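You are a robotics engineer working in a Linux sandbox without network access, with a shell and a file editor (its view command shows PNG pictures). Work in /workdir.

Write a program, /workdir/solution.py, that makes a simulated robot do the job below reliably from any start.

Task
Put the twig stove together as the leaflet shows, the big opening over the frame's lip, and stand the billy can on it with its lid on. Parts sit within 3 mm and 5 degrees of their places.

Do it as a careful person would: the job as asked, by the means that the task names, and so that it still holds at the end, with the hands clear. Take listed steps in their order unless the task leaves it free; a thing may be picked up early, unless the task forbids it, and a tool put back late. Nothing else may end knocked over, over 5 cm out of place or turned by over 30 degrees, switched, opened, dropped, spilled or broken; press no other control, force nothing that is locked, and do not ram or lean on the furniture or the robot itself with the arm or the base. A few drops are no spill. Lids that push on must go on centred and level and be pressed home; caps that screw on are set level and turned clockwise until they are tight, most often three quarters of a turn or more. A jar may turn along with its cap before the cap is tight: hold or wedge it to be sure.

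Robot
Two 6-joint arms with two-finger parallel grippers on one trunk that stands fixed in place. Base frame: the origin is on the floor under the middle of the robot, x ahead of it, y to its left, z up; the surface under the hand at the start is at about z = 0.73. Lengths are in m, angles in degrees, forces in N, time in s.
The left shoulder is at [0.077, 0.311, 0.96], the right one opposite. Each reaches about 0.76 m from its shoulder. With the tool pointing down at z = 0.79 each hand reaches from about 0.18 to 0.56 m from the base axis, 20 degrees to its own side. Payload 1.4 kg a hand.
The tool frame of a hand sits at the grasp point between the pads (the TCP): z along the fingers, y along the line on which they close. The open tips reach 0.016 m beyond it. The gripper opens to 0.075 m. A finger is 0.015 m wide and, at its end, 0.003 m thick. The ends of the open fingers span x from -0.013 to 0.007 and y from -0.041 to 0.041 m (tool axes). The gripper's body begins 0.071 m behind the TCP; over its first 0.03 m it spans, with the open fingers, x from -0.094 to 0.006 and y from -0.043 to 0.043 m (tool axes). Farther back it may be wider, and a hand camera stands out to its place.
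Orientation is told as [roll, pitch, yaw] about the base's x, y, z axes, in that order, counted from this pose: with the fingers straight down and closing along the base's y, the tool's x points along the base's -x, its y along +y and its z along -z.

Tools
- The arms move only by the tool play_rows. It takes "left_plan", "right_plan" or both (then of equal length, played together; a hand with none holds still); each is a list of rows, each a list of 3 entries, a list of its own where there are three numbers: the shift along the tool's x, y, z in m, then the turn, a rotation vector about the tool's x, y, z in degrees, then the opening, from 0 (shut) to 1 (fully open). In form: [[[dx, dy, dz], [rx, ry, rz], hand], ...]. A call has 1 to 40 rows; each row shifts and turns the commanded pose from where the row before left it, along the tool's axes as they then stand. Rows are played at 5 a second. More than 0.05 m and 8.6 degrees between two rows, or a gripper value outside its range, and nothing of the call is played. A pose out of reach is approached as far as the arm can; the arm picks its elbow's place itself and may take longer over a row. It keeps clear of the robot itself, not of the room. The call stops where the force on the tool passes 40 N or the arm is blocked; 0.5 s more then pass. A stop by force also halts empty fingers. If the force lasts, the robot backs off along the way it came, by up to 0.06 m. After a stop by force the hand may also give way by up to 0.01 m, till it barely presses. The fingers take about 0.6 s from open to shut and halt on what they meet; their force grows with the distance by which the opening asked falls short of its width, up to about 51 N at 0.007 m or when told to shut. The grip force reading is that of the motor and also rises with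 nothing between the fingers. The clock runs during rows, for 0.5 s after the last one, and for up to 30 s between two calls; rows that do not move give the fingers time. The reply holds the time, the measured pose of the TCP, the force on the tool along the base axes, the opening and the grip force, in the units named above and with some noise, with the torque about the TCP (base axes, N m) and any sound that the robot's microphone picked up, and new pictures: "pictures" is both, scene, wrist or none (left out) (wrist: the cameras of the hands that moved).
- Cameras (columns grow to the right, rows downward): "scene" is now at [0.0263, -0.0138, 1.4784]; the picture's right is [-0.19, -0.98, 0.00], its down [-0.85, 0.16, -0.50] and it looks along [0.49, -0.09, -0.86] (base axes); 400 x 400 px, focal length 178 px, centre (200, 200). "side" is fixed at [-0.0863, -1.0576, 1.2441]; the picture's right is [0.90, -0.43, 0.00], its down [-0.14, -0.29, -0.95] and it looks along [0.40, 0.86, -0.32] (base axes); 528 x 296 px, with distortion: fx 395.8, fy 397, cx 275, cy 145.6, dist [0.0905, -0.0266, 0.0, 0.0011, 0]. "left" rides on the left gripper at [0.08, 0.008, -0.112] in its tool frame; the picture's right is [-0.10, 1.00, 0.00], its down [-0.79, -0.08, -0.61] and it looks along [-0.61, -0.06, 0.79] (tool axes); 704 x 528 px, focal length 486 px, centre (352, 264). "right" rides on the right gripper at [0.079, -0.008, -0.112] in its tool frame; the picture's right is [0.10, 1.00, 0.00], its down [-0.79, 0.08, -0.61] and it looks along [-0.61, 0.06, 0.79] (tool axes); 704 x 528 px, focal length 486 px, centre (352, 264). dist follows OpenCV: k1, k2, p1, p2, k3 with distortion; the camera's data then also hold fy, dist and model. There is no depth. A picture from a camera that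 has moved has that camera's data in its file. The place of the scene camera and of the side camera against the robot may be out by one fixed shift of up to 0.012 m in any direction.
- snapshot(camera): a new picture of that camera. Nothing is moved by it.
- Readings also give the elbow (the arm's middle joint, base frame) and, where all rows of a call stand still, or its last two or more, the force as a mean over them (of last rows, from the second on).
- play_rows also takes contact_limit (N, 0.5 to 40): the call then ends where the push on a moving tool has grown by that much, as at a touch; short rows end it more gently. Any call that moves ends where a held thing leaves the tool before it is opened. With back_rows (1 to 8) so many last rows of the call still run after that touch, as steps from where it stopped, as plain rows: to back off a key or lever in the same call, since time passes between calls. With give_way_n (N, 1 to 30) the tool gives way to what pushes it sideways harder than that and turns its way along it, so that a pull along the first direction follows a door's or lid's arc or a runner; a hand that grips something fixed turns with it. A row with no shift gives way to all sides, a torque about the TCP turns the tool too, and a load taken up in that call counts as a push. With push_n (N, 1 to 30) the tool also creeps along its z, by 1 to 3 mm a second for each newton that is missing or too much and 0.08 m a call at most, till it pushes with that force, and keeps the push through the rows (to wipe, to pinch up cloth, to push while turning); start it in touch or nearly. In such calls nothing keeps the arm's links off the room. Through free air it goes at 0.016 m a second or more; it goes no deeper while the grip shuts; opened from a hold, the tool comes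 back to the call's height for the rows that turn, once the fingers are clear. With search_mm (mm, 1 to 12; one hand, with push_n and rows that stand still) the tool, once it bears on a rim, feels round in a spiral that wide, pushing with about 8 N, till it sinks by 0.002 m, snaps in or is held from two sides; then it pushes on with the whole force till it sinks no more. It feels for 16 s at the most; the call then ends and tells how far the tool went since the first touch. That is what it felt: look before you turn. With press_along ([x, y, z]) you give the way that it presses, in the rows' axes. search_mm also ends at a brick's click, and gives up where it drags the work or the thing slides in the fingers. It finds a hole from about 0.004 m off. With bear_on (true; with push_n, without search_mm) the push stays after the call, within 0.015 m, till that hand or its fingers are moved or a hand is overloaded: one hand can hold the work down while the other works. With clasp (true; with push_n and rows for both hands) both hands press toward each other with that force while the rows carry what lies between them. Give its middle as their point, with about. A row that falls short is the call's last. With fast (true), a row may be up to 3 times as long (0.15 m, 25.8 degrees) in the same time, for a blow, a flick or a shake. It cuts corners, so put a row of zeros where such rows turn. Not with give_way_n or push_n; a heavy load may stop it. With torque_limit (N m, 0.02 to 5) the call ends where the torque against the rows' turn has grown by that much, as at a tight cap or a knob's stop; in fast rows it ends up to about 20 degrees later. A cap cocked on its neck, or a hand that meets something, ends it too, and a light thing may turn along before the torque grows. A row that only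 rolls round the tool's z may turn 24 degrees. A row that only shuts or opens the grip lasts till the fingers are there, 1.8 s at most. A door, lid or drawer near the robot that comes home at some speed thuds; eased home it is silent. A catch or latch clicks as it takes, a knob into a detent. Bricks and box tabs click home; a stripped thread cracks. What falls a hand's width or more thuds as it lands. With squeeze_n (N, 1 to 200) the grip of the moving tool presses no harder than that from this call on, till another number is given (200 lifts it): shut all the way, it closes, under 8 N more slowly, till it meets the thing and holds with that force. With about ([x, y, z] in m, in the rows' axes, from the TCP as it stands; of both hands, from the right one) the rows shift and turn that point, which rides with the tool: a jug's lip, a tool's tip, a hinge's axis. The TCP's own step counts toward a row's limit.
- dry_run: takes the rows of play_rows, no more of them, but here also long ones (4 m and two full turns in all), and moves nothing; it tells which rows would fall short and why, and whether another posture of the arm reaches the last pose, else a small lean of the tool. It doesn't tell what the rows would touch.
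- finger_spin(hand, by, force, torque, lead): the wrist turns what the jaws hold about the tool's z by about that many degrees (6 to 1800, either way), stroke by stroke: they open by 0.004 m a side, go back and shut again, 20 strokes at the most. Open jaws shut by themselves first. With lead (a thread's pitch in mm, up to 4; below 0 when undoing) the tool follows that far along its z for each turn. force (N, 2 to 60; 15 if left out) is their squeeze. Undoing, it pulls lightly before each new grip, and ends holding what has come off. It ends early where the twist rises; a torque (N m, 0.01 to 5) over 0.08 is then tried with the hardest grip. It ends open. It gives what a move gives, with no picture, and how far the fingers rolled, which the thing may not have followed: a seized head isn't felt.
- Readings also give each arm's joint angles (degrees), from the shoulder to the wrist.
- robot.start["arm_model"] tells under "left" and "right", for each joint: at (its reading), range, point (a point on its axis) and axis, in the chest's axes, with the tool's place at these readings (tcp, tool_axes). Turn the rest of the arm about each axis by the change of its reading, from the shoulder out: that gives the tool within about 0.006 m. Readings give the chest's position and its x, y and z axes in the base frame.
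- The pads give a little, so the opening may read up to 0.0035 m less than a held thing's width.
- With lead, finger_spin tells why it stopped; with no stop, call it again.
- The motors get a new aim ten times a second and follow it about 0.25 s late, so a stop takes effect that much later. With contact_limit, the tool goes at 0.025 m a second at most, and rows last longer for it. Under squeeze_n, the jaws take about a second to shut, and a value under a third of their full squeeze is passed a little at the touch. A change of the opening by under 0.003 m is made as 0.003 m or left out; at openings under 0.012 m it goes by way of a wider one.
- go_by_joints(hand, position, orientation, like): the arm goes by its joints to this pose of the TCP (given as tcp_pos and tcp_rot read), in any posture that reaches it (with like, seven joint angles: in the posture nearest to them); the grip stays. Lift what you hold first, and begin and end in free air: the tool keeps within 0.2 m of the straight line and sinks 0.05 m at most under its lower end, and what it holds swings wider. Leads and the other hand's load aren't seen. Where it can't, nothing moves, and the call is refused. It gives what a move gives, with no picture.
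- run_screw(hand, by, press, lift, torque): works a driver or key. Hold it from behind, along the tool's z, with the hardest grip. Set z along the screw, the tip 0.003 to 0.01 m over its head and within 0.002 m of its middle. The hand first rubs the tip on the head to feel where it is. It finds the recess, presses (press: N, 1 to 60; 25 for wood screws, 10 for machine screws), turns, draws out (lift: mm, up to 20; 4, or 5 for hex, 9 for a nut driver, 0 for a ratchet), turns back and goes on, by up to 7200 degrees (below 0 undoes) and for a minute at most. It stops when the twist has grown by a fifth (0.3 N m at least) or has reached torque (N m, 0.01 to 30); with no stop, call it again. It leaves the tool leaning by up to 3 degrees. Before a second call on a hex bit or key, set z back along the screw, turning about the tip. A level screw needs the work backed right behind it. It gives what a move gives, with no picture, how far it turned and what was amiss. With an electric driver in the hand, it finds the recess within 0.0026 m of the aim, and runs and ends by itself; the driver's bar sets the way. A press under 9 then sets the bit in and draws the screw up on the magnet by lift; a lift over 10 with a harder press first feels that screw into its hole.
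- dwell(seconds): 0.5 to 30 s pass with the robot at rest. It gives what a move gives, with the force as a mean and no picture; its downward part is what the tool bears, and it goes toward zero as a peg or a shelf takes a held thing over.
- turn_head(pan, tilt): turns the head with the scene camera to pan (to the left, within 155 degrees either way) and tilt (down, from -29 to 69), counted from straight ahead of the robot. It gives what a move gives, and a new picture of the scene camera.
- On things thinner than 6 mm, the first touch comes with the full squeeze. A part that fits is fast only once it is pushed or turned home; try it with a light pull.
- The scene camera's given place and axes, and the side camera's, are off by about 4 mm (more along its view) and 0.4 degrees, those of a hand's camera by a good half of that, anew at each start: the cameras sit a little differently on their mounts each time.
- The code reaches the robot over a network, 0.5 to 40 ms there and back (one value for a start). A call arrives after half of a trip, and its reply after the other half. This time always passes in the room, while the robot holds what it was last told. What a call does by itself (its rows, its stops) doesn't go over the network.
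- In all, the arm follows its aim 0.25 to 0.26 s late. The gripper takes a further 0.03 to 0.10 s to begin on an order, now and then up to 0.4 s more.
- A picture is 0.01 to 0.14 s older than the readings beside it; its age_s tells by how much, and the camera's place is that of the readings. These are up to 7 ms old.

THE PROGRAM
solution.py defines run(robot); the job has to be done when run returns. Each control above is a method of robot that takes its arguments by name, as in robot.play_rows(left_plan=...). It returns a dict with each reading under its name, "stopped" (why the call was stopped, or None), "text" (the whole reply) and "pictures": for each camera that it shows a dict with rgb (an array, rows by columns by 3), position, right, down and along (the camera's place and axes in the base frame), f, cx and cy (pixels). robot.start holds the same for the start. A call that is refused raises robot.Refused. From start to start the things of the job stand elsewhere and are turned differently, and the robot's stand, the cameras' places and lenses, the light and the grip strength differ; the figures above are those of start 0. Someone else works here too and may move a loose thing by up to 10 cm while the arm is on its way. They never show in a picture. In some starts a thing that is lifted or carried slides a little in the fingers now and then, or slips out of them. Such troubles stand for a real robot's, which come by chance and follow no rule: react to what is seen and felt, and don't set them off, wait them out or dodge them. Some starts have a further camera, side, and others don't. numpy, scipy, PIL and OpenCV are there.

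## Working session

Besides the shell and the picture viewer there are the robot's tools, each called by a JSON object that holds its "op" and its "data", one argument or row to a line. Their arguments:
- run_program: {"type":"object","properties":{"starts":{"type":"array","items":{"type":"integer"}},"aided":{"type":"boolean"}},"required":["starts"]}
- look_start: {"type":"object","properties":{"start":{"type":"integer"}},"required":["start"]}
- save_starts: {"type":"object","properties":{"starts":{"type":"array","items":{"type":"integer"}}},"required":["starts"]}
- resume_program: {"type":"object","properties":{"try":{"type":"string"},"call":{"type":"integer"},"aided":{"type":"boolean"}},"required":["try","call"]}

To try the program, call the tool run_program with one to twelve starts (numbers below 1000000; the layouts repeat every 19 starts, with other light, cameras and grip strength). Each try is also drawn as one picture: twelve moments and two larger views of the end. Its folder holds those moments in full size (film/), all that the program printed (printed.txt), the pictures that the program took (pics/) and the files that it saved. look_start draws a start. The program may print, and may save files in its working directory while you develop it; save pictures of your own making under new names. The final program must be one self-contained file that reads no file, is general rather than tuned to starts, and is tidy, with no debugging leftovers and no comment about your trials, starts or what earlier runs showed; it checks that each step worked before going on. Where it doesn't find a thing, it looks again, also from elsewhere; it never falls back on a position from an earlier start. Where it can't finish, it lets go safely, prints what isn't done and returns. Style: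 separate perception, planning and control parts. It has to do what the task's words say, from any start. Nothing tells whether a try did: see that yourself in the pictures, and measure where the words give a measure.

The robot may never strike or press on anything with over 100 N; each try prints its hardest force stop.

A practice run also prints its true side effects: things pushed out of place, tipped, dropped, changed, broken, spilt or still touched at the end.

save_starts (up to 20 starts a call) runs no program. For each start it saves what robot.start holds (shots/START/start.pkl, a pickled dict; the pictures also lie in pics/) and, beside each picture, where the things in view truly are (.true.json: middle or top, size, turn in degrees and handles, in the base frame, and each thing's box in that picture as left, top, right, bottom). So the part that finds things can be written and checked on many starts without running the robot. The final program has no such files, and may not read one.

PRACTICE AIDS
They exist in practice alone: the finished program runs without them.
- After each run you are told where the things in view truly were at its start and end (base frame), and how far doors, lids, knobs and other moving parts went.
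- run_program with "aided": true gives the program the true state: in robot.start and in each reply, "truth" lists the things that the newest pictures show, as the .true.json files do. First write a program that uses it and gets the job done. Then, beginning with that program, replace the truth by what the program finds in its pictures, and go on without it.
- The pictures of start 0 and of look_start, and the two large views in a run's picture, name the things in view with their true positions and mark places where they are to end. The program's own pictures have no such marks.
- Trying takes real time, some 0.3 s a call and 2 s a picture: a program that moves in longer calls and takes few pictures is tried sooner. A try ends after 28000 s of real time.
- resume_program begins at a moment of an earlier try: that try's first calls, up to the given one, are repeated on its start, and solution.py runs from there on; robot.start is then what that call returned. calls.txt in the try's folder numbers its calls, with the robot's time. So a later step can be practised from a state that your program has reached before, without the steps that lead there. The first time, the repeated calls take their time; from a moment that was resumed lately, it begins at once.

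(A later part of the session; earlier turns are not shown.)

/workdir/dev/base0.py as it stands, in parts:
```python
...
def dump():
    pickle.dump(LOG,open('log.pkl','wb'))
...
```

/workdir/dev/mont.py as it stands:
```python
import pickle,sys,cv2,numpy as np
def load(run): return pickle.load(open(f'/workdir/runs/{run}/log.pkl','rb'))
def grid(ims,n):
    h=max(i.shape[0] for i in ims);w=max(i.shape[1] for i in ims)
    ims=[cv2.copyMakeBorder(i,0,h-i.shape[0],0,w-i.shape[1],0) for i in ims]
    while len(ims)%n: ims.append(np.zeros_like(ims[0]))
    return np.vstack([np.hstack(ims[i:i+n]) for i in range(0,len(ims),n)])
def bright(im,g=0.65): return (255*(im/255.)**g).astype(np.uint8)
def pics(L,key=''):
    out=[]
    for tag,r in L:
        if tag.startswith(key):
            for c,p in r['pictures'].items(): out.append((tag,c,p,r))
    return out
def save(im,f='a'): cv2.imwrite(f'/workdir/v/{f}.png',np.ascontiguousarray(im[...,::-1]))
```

View /workdir/v/a.png

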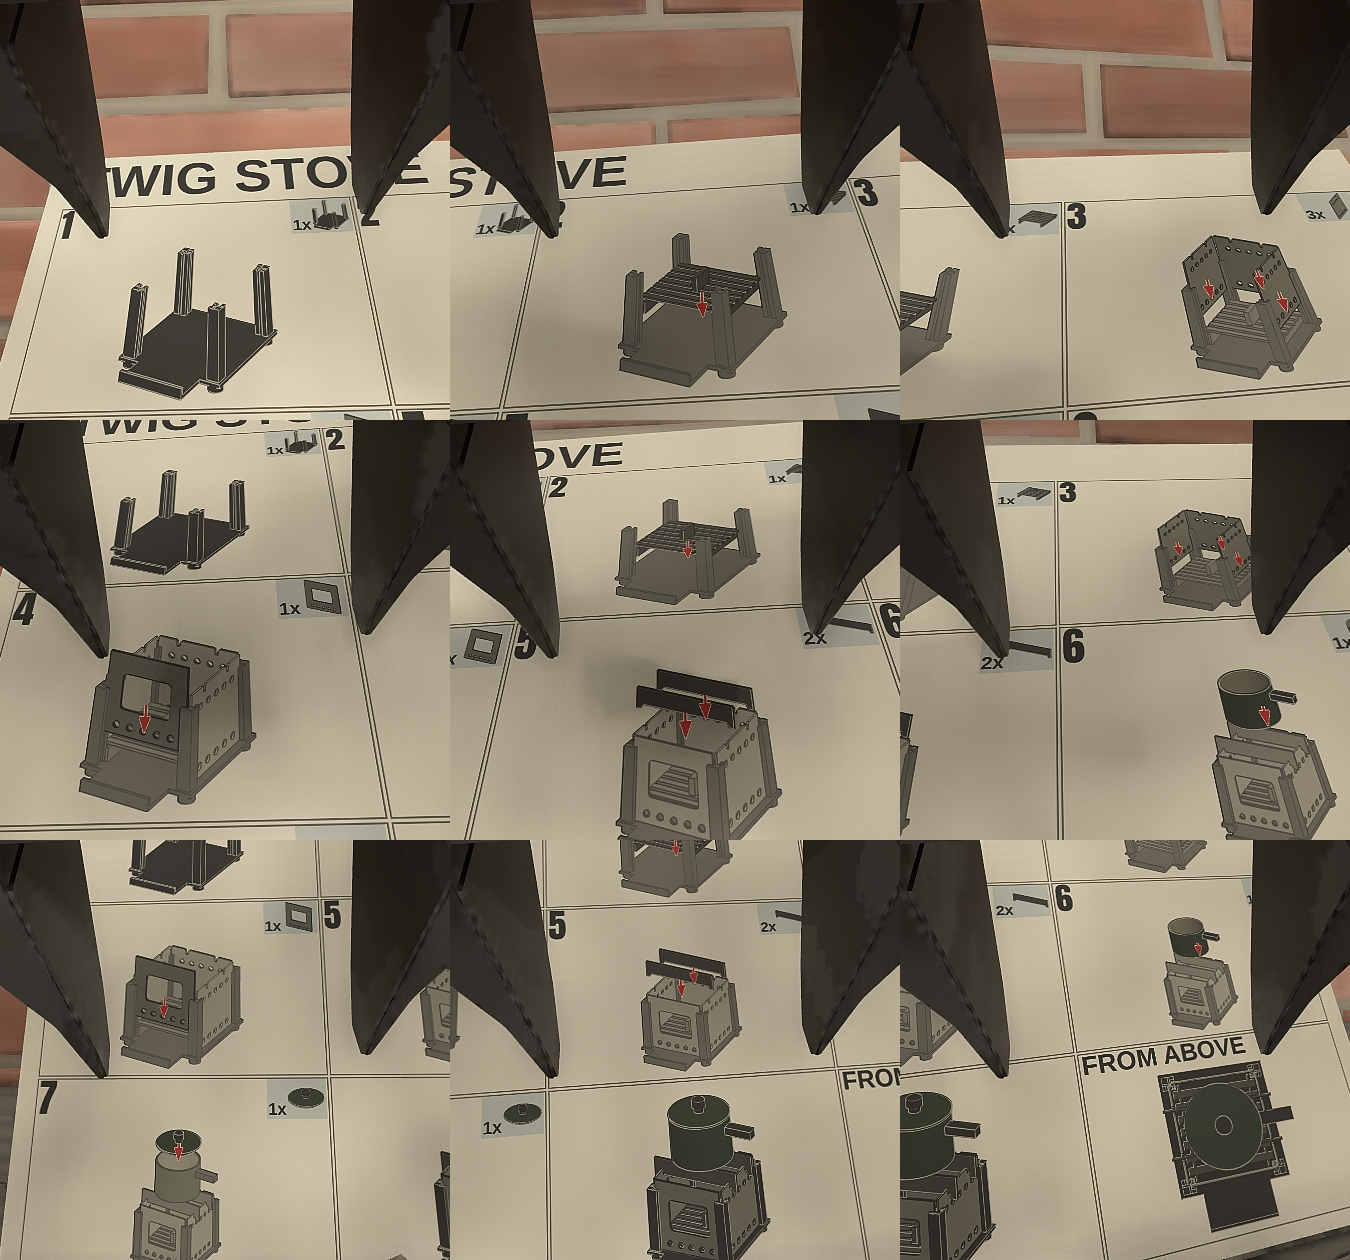

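```bash
cd /workdir
cd dev; python3 -c "
from mont import *
P=pics(load('004_start14'),'frame')
def cr(i,x,y,w=60,s=7): 
    im=bright(P[i][2]['rgb'])
    return cv2.resize(im[y-w//2:y+w//2,x-w//2:x+w//2][::-1,::-1],None,fx=s,fy=s,interpolation=cv2.INTER_CUBIC)
def inv(i,X,Y): return (i,int(560-(X-(i%4)*494)/1.15),int(340-(Y-(i//4)*391)/1.15))
save(grid([cr(*inv(*a),w=70,s=6) for a in [(0,42,215),(0,395,222),(2,1322,278),(2,1040,138),(4,225,682),(5,725,560),(6,1100,645),(0,342,45)]],4))
"
```

```text
(no output)
```

View /workdir/v/a.png

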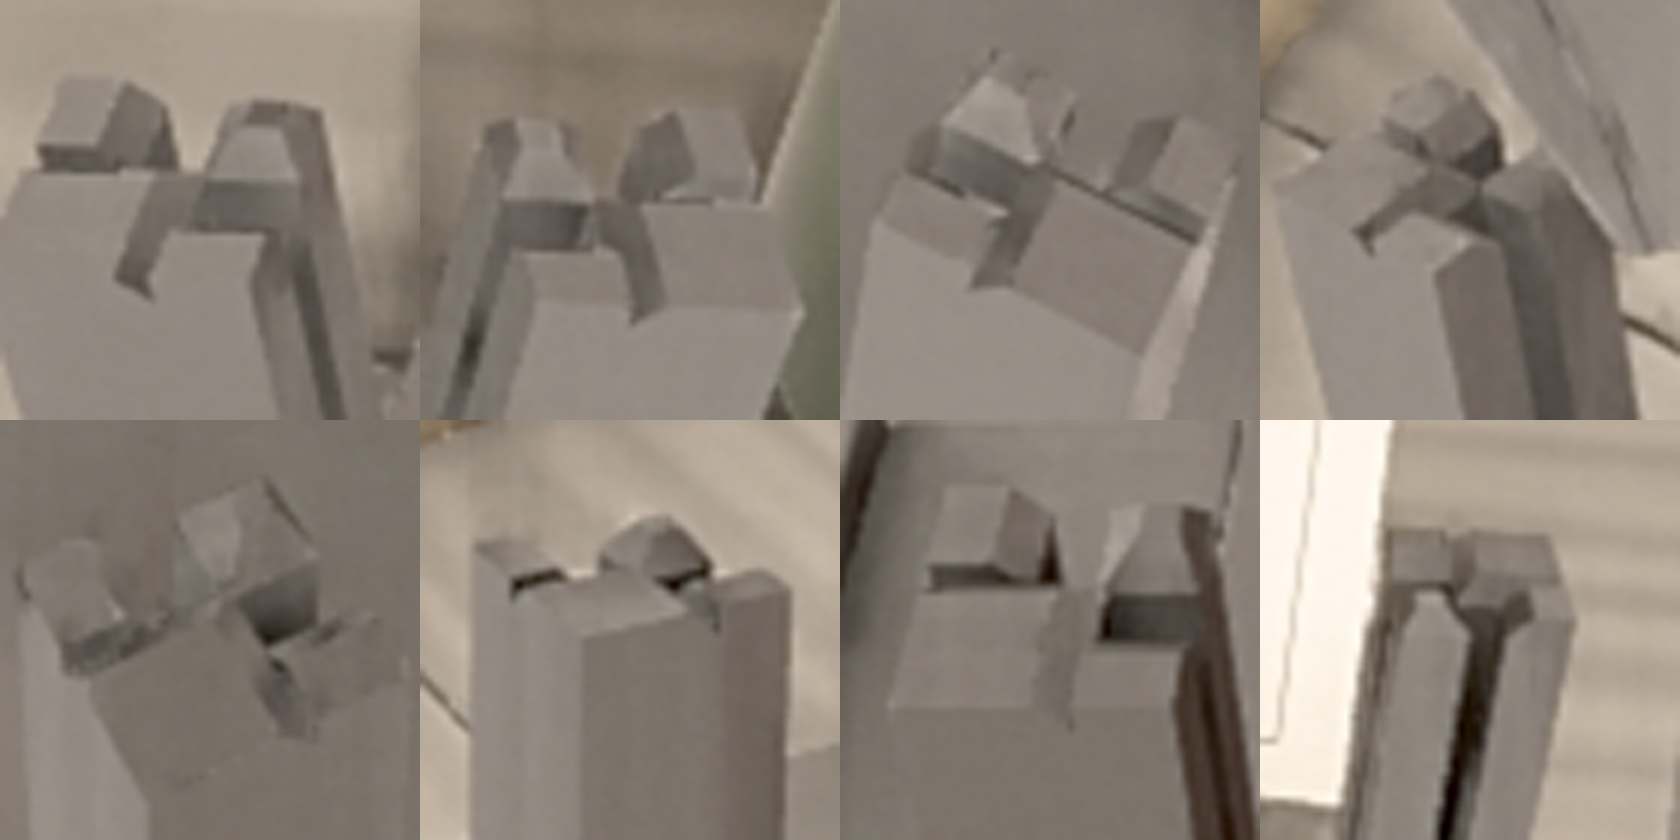

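```bash
cd /workdir/dev; cat > pt.py <<'E'
"""manual point bundle adjustment helpers"""
import numpy as np,cv2
from mont import *
def zoom(im,x0,y0,x1,y1,s=3,g=0.65,step=20):
    z=cv2.resize(bright(im,g)[y0:y1,x0:x1],None,fx=s,fy=s,interpolation=cv2.INTER_CUBIC).copy()
    for x in range((x0//step+1)*step,x1,step):
        X=int((x-x0+.5)*s);cv2.line(z,(X,0),(X,6),(255,255,0),1);cv2.putText(z,str(x),(X-12,18),0,.35,(255,255,0))
    for y in range((y0//step+1)*step,y1,step):
        Y=int((y-y0+.5)*s);cv2.line(z,(0,Y),(6,Y),(255,255,0),1);cv2.putText(z,str(y),(8,Y+4),0,.35,(255,255,0))
    return z
E
cat > vis0.py <<'E'
import numpy as np,cv2
from scipy.spatial.transform import Rotation as Rot
from scipy.optimize import least_squares
np.set_printoptions(suppress=True,precision=4,linewidth=170)
def T(R,p):
    M=np.eye(4);M[:3,:3]=R;M[:3,3]=p;return M
def inv(M): return T(M[:3,:3].T,-M[:3,:3].T@M[:3,3])
def rotv(v): return Rot.from_rotvec(v).as_matrix()
def rz(d): return rotv([0,0,np.radians(d)])
def ap(M,P): return P@M[:3,:3].T+M[:3,3]
def camT(p):
    u,_,v=np.linalg.svd(np.array([p['right'],p['down'],p['along']]).T);return T(u@v,p['position'])
def proj(p,Pc): return Pc[:,:2]/Pc[:,2:]*p['f']+[p['cx']-.5,p['cy']-.5]
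class M:
    def __init__(s): s.e=[];s.b=[]
    def line(s,a,b,n=None):
        s.e.append((np.array(a,float),np.array(b,float),n))
    def poly(s,pts,close=True):
        for i in range(len(pts)-(0 if close else 1)): s.line(pts[i],pts[(i+1)%len(pts)])
    def solid(s,x,y,z): s.b.append([sorted(x),sorted(y),sorted(z)])
    def box(s,x,y,z,bottom=True):
        s.solid(x,y,z)
        c=[(x[0],y[0]),(x[1],y[0]),(x[1],y[1]),(x[0],y[1])]
        s.poly([(a,b,z[1]) for a,b in c])
        if bottom: s.poly([(a,b,z[0]) for a,b in c])
        for a,b in c: s.line((a,b,z[0]),(a,b,z[1]))
    def circle(s,c,r,ax=2,n=36):
        t=np.arange(n)*2*np.pi/n;u,v=[np.eye(3)[i] for i in range(3) if i!=ax]
        s.poly([np.array(c)+r*(np.cos(a)*u+np.sin(a)*v) for a in t])
    def done(s,counts=None,step=3.):
        s.counts=counts or [max(1,int(round(np.linalg.norm(b-a)/step))) for a,b,_ in s.e]
        s.P=np.concatenate([a+(b-a)*((np.arange(n)+.5)/n)[:,None] for (a,b,_),n in zip(s.e,s.counts)])*1e-3
        s.D=np.concatenate([np.tile((b-a)/np.linalg.norm(b-a),(n,1)) for (a,b,_),n in zip(s.e,s.counts)])
        s.id=np.concatenate([[i]*n for i,n in enumerate(s.counts)])
        s.B=np.array(s.b).reshape(-1,3,2)*1e-3
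        return s
def visible(m,eye,P=None):
    P=m.P if P is None else P
    d=eye-P;d=np.where(abs(d)<1e-9,1e-9,d)
    lo=(m.B[None,:,:,0]+1e-4-P[:,None])/d[:,None];hi=(m.B[None,:,:,1]-1e-4-P[:,None])/d[:,None]
    t0=np.minimum(lo,hi).max(2);t1=np.maximum(lo,hi).min(2)
    return ~((t0<t1)&(t1>0)&(t0<1)).any(1)
OPEN=[[(225,180),(243,215),(238,300),(238,420),(0,420),(0,370),(140,275),(205,185)],[(470,185),(495,190),(560,270),(704,400),(704,528),(465,528)],[(0,405),(350,420),(370,425),(704,400),(704,528),(0,528)]]
def mask_open():
    m=np.ones((528,704),np.uint8)
    for p in OPEN: cv2.fillPoly(m,[np.array(p)],0)
    return cv2.erode(m,np.ones((9,9)))
def prep(p):
    if 'g' not in p:
        im=np.log(p['rgb'].astype(np.float32)+12)
        im=cv2.GaussianBlur(im,(0,0),0.7);p['g']=im
    return p['g']
def profiles(p,uv,n,rng,along=2):
    im=prep(p);t=np.stack([-n[:,1],n[:,0]],1)
    s=np.arange(-rng-.5,rng+.51,.5)
    acc=0
    for k in np.arange(-along,along+1):
        q=(uv[:,None]+k*t[:,None]+s[None,:,None]*n[:,None]).astype(np.float32)
        acc=acc+cv2.remap(im,q[...,0],q[...,1],cv2.INTER_LINEAR,borderMode=cv2.BORDER_REPLICATE)
    g=(acc[:,2:]-acc[:,:-2])/(2*along+1)
    return np.sqrt((g**2).mean(2)),s[1:-1]
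def setup(m,p,X,mask):
    Pc=ap(X,m.P);uv=proj(p,Pc);u2=proj(p,Pc+m.D@X[:3,:3].T*1e-3);t=u2-uv;L=np.linalg.norm(t,axis=1);t/=L[:,None]+1e-9
    h,w=p['rgb'].shape[:2]
    ok=visible(m,inv(X)[:3,3])&(uv>3).all(1)&(uv<[w-4,h-4]).all(1)&(Pc[:,2]>.02)&(L>0.25e-3*p['f']/Pc[:,2])
    if mask is not None: ok[ok]=mask[uv[ok,1].astype(int),uv[ok,0].astype(int)]>0
    i=np.nonzero(ok)[0];n=np.stack([-t[i,1],t[i,0]],1);Pc=Pc[i]
    a=np.column_stack([n,-(n*Pc[:,:2]).sum(1)/Pc[:,2]])*p['f']/Pc[:,2:]
    a=a@X[:3,:3]
    J=np.column_stack([a,np.cross(m.P[i]-m.P.mean(0),a)])
    return i,uv[i],n,J
def step(m,X,d):
    c=m.P.mean(0);R=rotv(d[3:]);return X@T(R,c-R@c+d[:3])
def peaks(g,s,sig):
    pk=(g[:,1:-1]>=g[:,:-2])&(g[:,1:-1]>g[:,2:])
    sc=np.minimum(g[:,1:-1],0.1)*pk*np.exp(-.5*(s[1:-1]/sig)**2)
    k=sc.argmax(1)+1;r=np.arange(len(g))
    a,b,c=g[r,k-1],g[r,k],g[r,k+1]
    off=s[k]+np.clip(.25*(a-c)/(a-2*b+c-1e-9),-.5,.5)
    return off,np.where(sc.max(1)>0,b,0)
def search(m,p,X,mask,sd,rng=40,seed=0):
    i,uv,n,J=setup(m,p,X,mask)
    if len(i)>400: k=np.linspace(0,len(i)-1,400).astype(int);uv,n,J=uv[k],n[k],J[k]
    g,s=profiles(p,uv,n,rng);g=g/(g+0.04)
    R=np.random.default_rng(seed);D=R.normal(size=(3000,6))*sd
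    for blur in(6,5,4,3,2,1.5,1,1):
        G=cv2.GaussianBlur(g,(0,1),blur*2,sigmaY=0.01);G-=0.7*cv2.GaussianBlur(g,(0,1),blur*6,sigmaY=0.01)
        k=np.clip(((D@J.T+rng)*2+.5).astype(int),0,len(s)-1)
        sc=G[np.arange(len(J))[None],k].mean(1)
        best=D[np.argsort(-sc)[:40]]
        C=np.linalg.inv(J.T@J/len(J)/(blur*1.5)**2+np.diag(1/np.array(sd)**2))
        D=np.vstack([best,best[R.integers(0,40,1500)]+R.multivariate_normal(np.zeros(6),C,1500)])
    return step(m,X,best[0])
def refine(m,p,X,mask,sigs=(4,3,2,1.5,1,1)):
    for sig in sigs:
        i,uv,n,J=setup(m,p,X,mask)
        g,s=profiles(p,uv,n,int(2.5*sig)+1);off,b=peaks(g,s,sig)
        w0=np.clip((b-0.008)/0.04,0,1);d=np.zeros(6)
        for _ in range(4):
            w=w0/(1+((off-J@d)/(0.4*sig))**2)
            d=np.linalg.solve(J.T@(J*w[:,None])+np.eye(6)*100,J.T@(w*off))
        X=step(m,X,d)
    return X,(w0*(abs(off)<1)).mean()
def draw(m,p,X,mask,s=2,g=0.65,col=(255,0,0),im=None):
    if im is None: im=cv2.resize((255*(p['rgb']/255.)**g).astype(np.uint8),None,fx=s,fy=s,interpolation=cv2.INTER_CUBIC)
    i,uv,n,J=setup(m,p,X,mask)
    for u,k in zip(uv,n):
        t=np.array([-k[1],k[0]])*1.0
        a=((u+t+.5)*s-.5)*16;b=((u-t+.5)*s-.5)*16
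        cv2.line(im,tuple(map(int,a)),tuple(map(int,b)),col,1,cv2.LINE_AA,4)
    return im
def shape_fit(make,par,obs,free,it=6,sig=1.5):
    """obs: list of [pic,X,mask]"""
    for _ in range(it):
        m=make(par).done();dP=[]
        for k in free:
            q=dict(par);q[k]+=0.1;dP.append((make(q).done(m.counts).P-m.P)/0.1)
        dP=np.array(dP);A=[];y=[];W=[]
        for j,(p,X,mask) in enumerate(obs):
            i,uv,n,J=setup(m,p,X,mask)
            g,s=profiles(p,uv,n,int(2.5*sig)+1);off,b=peaks(g,s,sig)
            a=np.zeros((len(i),len(free)+6*len(obs)));a[:,:len(free)]=np.einsum('kij,ij->ik',dP[:,i],J[:,:3]);a[:,len(free)+6*j:len(free)+6*j+6]=J
            A.append(a);y.append(off);W.append(np.clip((b-0.008)/0.04,0,1))
        A=np.vstack(A);y=np.concatenate(y);W=np.concatenate(W);d=np.zeros(A.shape[1])
        for _ in range(5):
            w=W/(1+((y-A@d)/(.5*sig))**2)
            d=np.linalg.solve(A.T@(A*w[:,None])+np.eye(len(d))*1,A.T@(w*y))
        for k,v in zip(free,d): par[k]+=v
        for j,o in enumerate(obs): o[1]=step(m,o[1],d[len(free)+6*j:len(free)+6*j+6])
    print({k:round(float(v),2) for k,v in par.items()},'med res',np.median(abs(y[W>.5])).round(2),'inl',(W*(abs(y)<1)).mean().round(2))
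    return par
def truthT(t,off):
    R=rz(t['yaw']);return T(R,np.array(t['centre'])-R@off)
E
cat > mods.py <<'E'
from vis0 import *
FR=dict(B=62,z0=6,z1=9,o=58,i=45,s0=50,s1=53,H=100,lw=38,ly=-98,lt=2,lh=19,lz=9,lz0=6)
def frame(q):
    m=M();B=q['B']
    m.box((-B,B),(-B,B),(q['z0'],q['z1']))
    for a in(-1,1):
        for b in(-1,1):
            o,i,H=q['o'],q['i'],q['H']
            m.solid((a*i,a*o),(b*i,b*o),(q['z1'],H-3))
            for x,y in((o,o),(o,i),(i,o),(i,i),(i,q['s0']),(i,q['s1']),(q['s0'],i),(q['s1'],i)):
                m.line((a*x,b*y,q['z1']+2),(a*x,b*y,H-4))
            m.poly([(a*i,b*o,H),(a*o,b*o,H),(a*o,b*i,H)],False)
            m.poly([(a*i,b*o,q['z1']),(a*o,b*o,q['z1']),(a*o,b*i,q['z1']),(a*i,b*i,q['z1'])])
    w=q['lw'];y=q['ly']
    m.box((-w,w),(y,y+q['lt']),(q['lz0'],q['lh']))
    m.solid((-w,w),(y,-B),(q['lz0'],q['lz']))
    for a in(-1,1):
        for z in(q['lz0'],q['lz']): m.line((a*w,y+3,z),(a*w,-B,z))
    return m
E
cat > t1.py <<'E'
from mods import *;from mont import *
P=pics(load('004_start14'),'frame');m=frame(FR).done();mask=mask_open();ims=[];obs=[]
for t,c,p,r in P:
    W=truthT([t for t in r['truth'] if t['name']=='stove frame'][0],[0,-.018,.05])
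    X0=inv(camT(p))@W
    X=X0
    for k in range(2): X=search(m,p,X,mask,[.008,.008,.006,.03,.03,.04],seed=k)
    X,q=refine(m,p,X,mask);obs.append([p,X,mask])
    C=W@inv(X);E=C@inv(camT(p))
    print(t,round(q,2),(C[:3,3]-p['position'])*1e3,np.degrees(Rot.from_matrix(E[:3,:3]).as_rotvec()))
    ims.append(draw(m,p,X,mask,s=1.15)[0:390,150:644][::-1,::-1])
save(grid(ims,4));pickle.dump(obs,open('/tmp/obs.pkl','wb'))
E
time python3 t1.py
```

```text
frame 0 40 0.22 0.61 [ 3.2904 -1.2955 -1.331 ] [-1.4522  1.5236 -1.6781]
frame 0 60 0.25 0.67 [ 2.4536 -4.1449 -4.6901] [-1.2311  1.1632 -1.3923]
frame 30 40 0.22 0.6 [4.5178 3.4558 1.8479] [-2.5183  2.744  -1.439 ]
frame 30 60 0.25 0.63 [-0.0876 -1.1929 -5.889 ] [-0.8551  1.7399 -1.393 ]
frame 60 40 0.22 0.57 [ 1.9365 -0.0872  0.8547] [-2.0809  2.0837 -1.1258]
frame 60 60 0.25 0.66 [-1.1821 -2.3407 -5.2731] [-0.7229  2.4709 -1.2267]
frame 90 40 0.22 0.71 [ 1.0211 -0.8534  4.0032] [-2.9703  2.2219 -1.9625]
frame 90 60 0.25 0.67 [0.3184 1.0189 3.9122] [-2.8715  3.2952 -1.1406]
real	0m5.474s
user	0m6.855s
sys	0m1.544s
```

View /workdir/v/a.png

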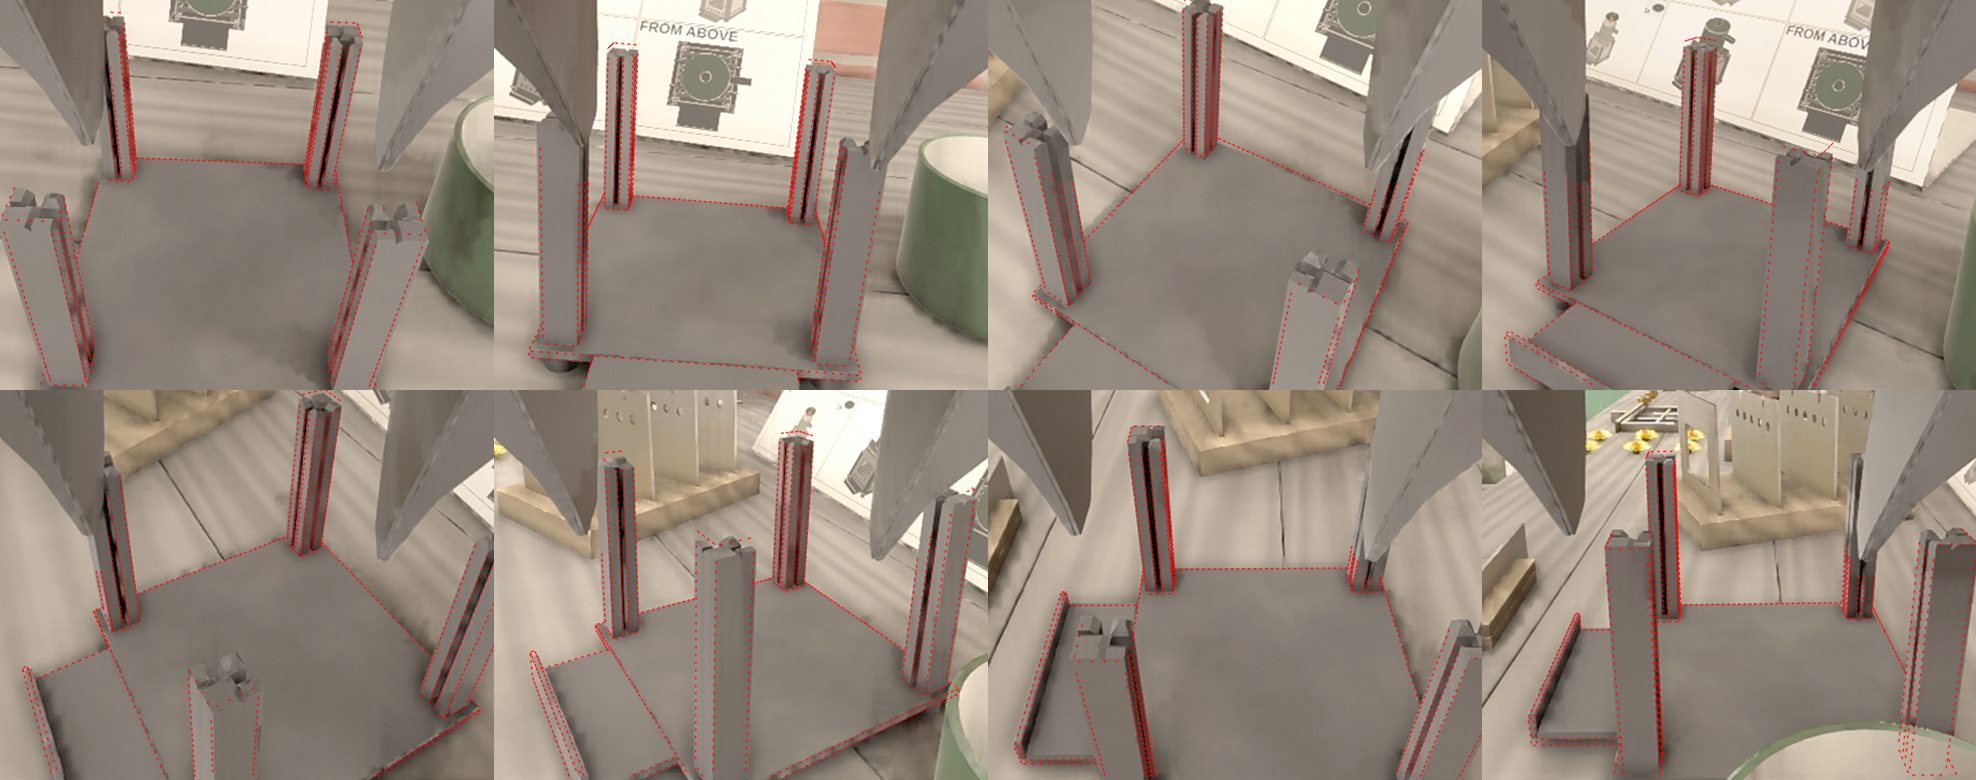

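```bash
cd /workdir/dev; cat > t2.py <<'E'
from mods import *;from mont import *
obs=pickle.load(open('/tmp/obs.pkl','rb'))
par=dict(FR);par.update(z0=8,z1=11,o=58.7,lz=11,lz0=8,lh=20)
for o in obs: o[1]=o[1]@T(np.eye(3),[0,0,-.002])
free=[k for k in par if k not in('B','H')]
for sig in(3,2,1.5,1): shape_fit(frame,par,obs,free,sig=sig,it=4)
m=frame(par).done()
save(grid([draw(m,p,X,mask,s=2.5)[0:750,400:1350][::-1,::-1] for p,X,mask in [obs[3],obs[6]]],2))
pickle.dump(obs,open('/tmp/obs2.pkl','wb'))
E
time python3 t2.py
```

```text
{'B': 62.0, 'z0': 8.48, 'z1': 11.66, 'o': 59.03, 'i': 45.04, 's0': 50.71, 's1': 53.4, 'H': 100.0, 'lw': 39.08, 'ly': -97.84, 'lt': 2.79, 'lh': 19.36, 'lz': 10.06, 'lz0': 8.4} med res 0.3 inl 0.83
{'B': 62.0, 'z0': 8.33, 'z1': 11.64, 'o': 59.09, 'i': 45.08, 's0': 50.74, 's1': 53.46, 'H': 100.0, 'lw': 39.05, 'ly': -98.02, 'lt': 2.89, 'lh': 19.32, 'lz': 10.03, 'lz0': 9.28} med res 0.28 inl 0.85
{'B': 62.0, 'z0': 8.19, 'z1': 11.62, 'o': 59.14, 'i': 45.12, 's0': 50.77, 's1': 53.5, 'H': 100.0, 'lw': 39.1, 'ly': -98.12, 'lt': 2.9, 'lh': 19.25, 'lz': 9.98, 'lz0': 9.28} med res 0.28 inl 0.86
{'B': 62.0, 'z0': 8.06, 'z1': 11.62, 'o': 59.18, 'i': 45.15, 's0': 50.81, 's1': 53.53, 'H': 100.0, 'lw': 39.13, 'ly': -98.19, 'lt': 2.92, 'lh': 19.17, 'lz': 9.96, 'lz0': 9.32} med res 0.27 inl 0.86
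real	0m4.581s
user	0m5.655s
sys	0m1.017s
```

View /workdir/v/a.png

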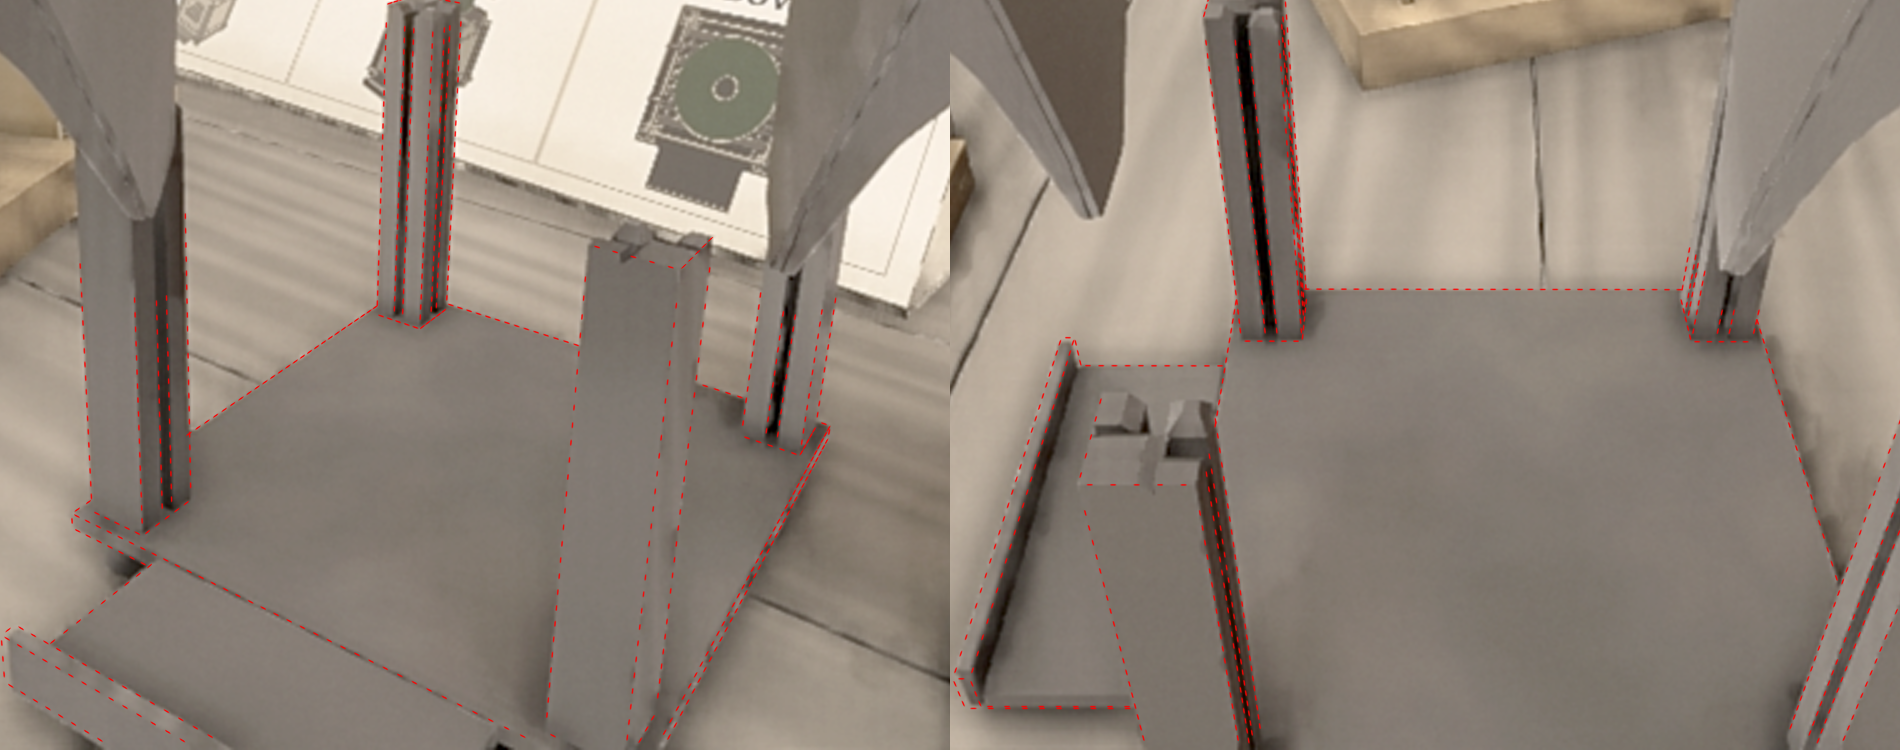

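```bash
cd /workdir/dev; sed -i 's/im=np.log(p\[.rgb.\].astype(np.float32)+12)/im=p["rgb"].astype(np.float32)\/110/' vis0.py; cat >> mods.py <<'E'
GR=dict(L=49,w=4,pitch=13,z0=15,z1=18,rx=42,rt=1.5,RL=49,hx=4,hy=15,H=38)
def grate(q):
    m=M()
    for k in range(-3,4): m.box((-q['L'],q['L']),(k*q['pitch']-q['w'],k*q['pitch']+q['w']),(q['z0'],q['z1']))
    for a in(-1,1): m.box((a*q['rx']-q['rt'],a*q['rx']+q['rt']),(-q['RL'],q['RL']),(0,q['z0']))
    m.box((-q['hx'],q['hx']),(-q['hy'],q['hy']),(q['z1'],q['H']),bottom=False)
    return m
RK=dict(X=62.5,Y=95,Z=22,pitch=50,W=49.5,top=106,nx=26,nw=1.6,nd=9,cw=4.5,cd=3,hz=22,hp=16,hr=3.5,wx=29,wt=24,wb=70,lean=0.0)
def plate(m,q,y,feed,lean=0):
    W=q['W'];Tp=q['top'];n0=len(m.e)
    for yy in(y-1,y+1):
        if feed: top=[(-W,Tp),(W,Tp)]
        else:
            top=[(-W,Tp)]
            for a in(-q['nx'],q['nx']): top+=[(a-q['cw'],Tp),(a-q['nw'],Tp-q['cd']),(a-q['nw'],Tp-q['nd']),(a+q['nw'],Tp-q['nd']),(a+q['nw'],Tp-q['cd']),(a+q['cw'],Tp)]
            top+=[(W,Tp)]
        m.poly([(x,yy,z) for x,z in [(-W,24)]+top+[(W,24)]],False)
    yy=y-1
    if feed:
        x=q['wx'];a=Tp-q['wt'];b=Tp-q['wb']
        m.line((-x+5,yy,a),(x-5,yy,a));m.line((-x+5,yy,b),(x-5,yy,b))
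        for s in(-1,1): m.line((s*x,yy,a-5),(s*x,yy,b+5))
    else:
        for k in range(-2,3): m.circle((k*q['hp'],yy,Tp-q['hz']),q['hr'],1,12)
    m.solid((-W,W),(y-1,y+1),(6,Tp-(0 if feed else 0)))
    for e in m.e[n0:]:
        for v in e[:2]: v[1]+=(v[2]-14)*lean/100
def rack(q):
    m=M();m.box((-q['X'],q['X']),(-q['Y'],q['Y']),(0,q['Z']))
    for k in range(4): plate(m,q,(k-1.5)*q['pitch'],k==0,q['lean'])
    m.b=[m.b[0]]+[[b[0],[b[1][0]+.5,b[1][1]-.5],b[2]] for b in m.b[1:]]
    return m
BR=dict(X=40,Y=35,Z=16,y=21,L=64,top=32,bot=2,nx=52,nd=6,n0=3)
def rest(q):
    m=M();m.box((-q['X'],q['X']),(-q['Y'],q['Y']),(0,q['Z']))
    for a in(-1,1):
        y=a*q['y'];L=q['L'];m.solid((-L,L),(y-1,y+1),(q['bot']+6,q['top']))
        for yy in(y-1,y+1): m.poly([(-L,yy,q['bot']),(-L,yy,q['top']),(L,yy,q['top']),(L,yy,q['bot'])],False)
    return m
E
cat > t3.py <<'E'
from mods import *;from mont import *
L=load('004_start14');mask=mask_open()
def go(key,name,off,make,par,fixed,W=None):
    P=pics(L,key);m=make(par).done();obs=[]
    for t,c,p,r in P:
        Wt=truthT(W or [t for t in r['truth'] if t['name']==name][0],off)
        X=inv(camT(p))@Wt
        for k in range(2): X=search(m,p,X,mask,[.008,.008,.006,.03,.03,.04],seed=k)
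        X,q=refine(m,p,X,mask);obs.append([p,X,mask])
        C=Wt@inv(X);E=C@inv(camT(p))
        print(t,round(q,2),(C[:3,3]-p['position'])*1e3,np.degrees(Rot.from_matrix(E[:3,:3]).as_rotvec()))
    for sig in(4,3,2,1): shape_fit(make,par,obs,[k for k in par if k not in fixed],sig=sig,it=4)
    m=make(par).done()
    return [draw(m,p,X,mask,s=1.6)[0:500,240:890][::-1,::-1] for p,X,mask in obs]
ims=go('fire','fire grate',[0,0,.019],grate,dict(GR),['L','H'])[1:4]
ims+=go('pot','bar rest',[0,0,.008],rest,dict(BR),['L','nx','nd','n0'])[0:3]
a=go('feed','',[0,0,.011],rack,dict(RK),['W','Y'],dict(centre=[.537,.215,.741],yaw=-67))
ims+=[a[0],a[3],a[4]]
save(grid(ims,3))
E
time python3 t3.py | grep -v "^{.*inl 0.0" 
```

```text
fire grate 0 20 0.21 0.75 [1.7453 1.8748 2.9157] [-2.038   0.9147 -1.6976]
fire grate 45 50 0.22 0.83 [-0.6639 -2.8384  3.3343] [-1.4177  2.3481 -1.2888]
fire grate 0 50 0.22 0.85 [ 2.027  -3.6347  1.5636] [-1.3879  1.3509 -1.3035]
fire grate 90 25 0.21 0.8 [ 3.7829 -3.6812  4.618 ] [-2.1831  1.647  -1.2084]
{'L': 49.0, 'w': 4.07, 'pitch': 13.04, 'z0': 15.9, 'z1': 18.35, 'rx': 41.61, 'rt': 1.42, 'RL': 49.15, 'hx': 3.22, 'hy': 13.68, 'H': 38.0} med res 0.36 inl 0.8
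{'L': 49.0, 'w': 4.08, 'pitch': 13.06, 'z0': 15.64, 'z1': 18.13, 'rx': 41.6, 'rt': 1.45, 'RL': 49.12, 'hx': 3.23, 'hy': 13.5, 'H': 38.0} med res 0.32 inl 0.82
{'L': 49.0, 'w': 4.08, 'pitch': 13.06, 'z0': 15.42, 'z1': 17.93, 'rx': 41.6, 'rt': 1.47, 'RL': 49.09, 'hx': 3.24, 'hy': 13.34, 'H': 38.0} med res 0.29 inl 0.83
{'L': 49.0, 'w': 4.09, 'pitch': 13.06, 'z0': 15.27, 'z1': 17.8, 'rx': 41.59, 'rt': 1.5, 'RL': 49.01, 'hx': 3.27, 'hy': 13.18, 'H': 38.0} med res 0.26 inl 0.84
pot bar 20 20 0.21 0.88 [ 4.8281 -0.6828  1.599 ] [-2.653   0.7067 -1.5316]
pot bar 65 50 0.22 0.85 [ 1.3712 -5.8999  2.0587] [-2.489   1.7696 -1.3136]
pot bar 20 50 0.22 0.78 [ 3.9181 -6.1039 -1.5313] [-1.9387  0.6061 -1.3217]
pot bar 110 25 0.21 0.98 [ 3.5195 -4.6741  2.445 ] [-2.8836  0.3106 -1.217 ]
{'X': 40.0, 'Y': 35.0, 'Z': 15.14, 'y': 20.99, 'L': 64.0, 'top': 30.98, 'bot': 2.0, 'nx': 52.0, 'nd': 6.0, 'n0': 3.0} med res 0.34 inl 0.8
{'X': 40.01, 'Y': 34.99, 'Z': 15.13, 'y': 21.01, 'L': 64.0, 'top': 31.06, 'bot': 2.0, 'nx': 52.0, 'nd': 6.0, 'n0': 3.0} med res 0.3 inl 0.85
{'X': 40.03, 'Y': 34.96, 'Z': 15.05, 'y': 20.99, 'L': 64.0, 'top': 31.14, 'bot': 2.0, 'nx': 52.0, 'nd': 6.0, 'n0': 3.0} med res 0.26 inl 0.89
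{'X': 40.06, 'Y': 34.98, 'Z': 15.02, 'y': 21.0, 'L': 64.0, 'top': 31.16, 'bot': 2.0, 'nx': 52.0, 'nd': 6.0, 'n0': 3.0} med res 0.24 inl 0.89
feed 0 60 0.24 0.71 [ 1.8382  2.8669 -0.3381] [-1.5574  1.0728  1.739 ]
feed -30 60 0.24 0.65 [-0.17    3.826   1.1916] [-2.5843  2.1321  1.228 ]
feed 20 65 0.25 0.74 [ 4.5143  3.0851 -1.3124] [-0.6405  0.8165  1.9707]
feed 0 40 0.22 0.68 [4.3477 2.5076 6.3564] [-1.9942  2.1029  2.5635]
feed -60 40 0.22 0.64 [4.3795 3.8965 0.6019] [-2.2288  3.2933  2.8017]
feed -90 30 0.21 0.6 [ 4.7768 10.5746 -4.8094] [-1.9254  3.0926  2.8197]
{'X': 62.29, 'Y': 95.0, 'Z': 21.31, 'pitch': 50.13, 'W': 49.5, 'top': 105.63, 'nx': 24.13, 'nw': 1.34, 'nd': 8.14, 'cw': 4.19, 'cd': 2.72, 'hz': 22.22, 'hp': 15.93, 'hr': 3.73, 'wx': 29.84, 'wt': 26.31, 'wb': 70.14, 'lean': -4.8} med res 0.46 inl 0.73
{'X': 62.3, 'Y': 95.0, 'Z': 21.34, 'pitch': 50.13, 'W': 49.5, 'top': 105.62, 'nx': 24.02, 'nw': 1.55, 'nd': 8.15, 'cw': 4.14, 'cd': 2.67, 'hz': 22.32, 'hp': 15.96, 'hr': 3.84, 'wx': 29.88, 'wt': 26.27, 'wb': 70.2, 'lean': -4.72} med res 0.4 inl 0.76
{'X': 62.32, 'Y': 95.0, 'Z': 21.37, 'pitch': 50.13, 'W': 49.5, 'top': 105.69, 'nx': 23.99, 'nw': 1.65, 'nd': 8.21, 'cw': 4.07, 'cd': 2.61, 'hz': 22.33, 'hp': 15.97, 'hr': 3.92, 'wx': 29.92, 'wt': 26.27, 'wb': 70.31, 'lean': -4.72} med res 0.35 inl 0.79
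{'X': 62.35, 'Y': 95.0, 'Z': 21.43, 'pitch': 50.16, 'W': 49.5, 'top': 105.77, 'nx': 23.99, 'nw': 1.73, 'nd': 8.17, 'cw': 4.0, 'cd': 2.53, 'hz': 22.29, 'hp': 15.98, 'hr': 3.96, 'wx': 29.95, 'wt': 26.26, 'wb': 70.31, 'lean': -4.63} med res 0.3 inl 0.8
real	0m12.786s
user	0m20.138s
sys	0m1.082s
```

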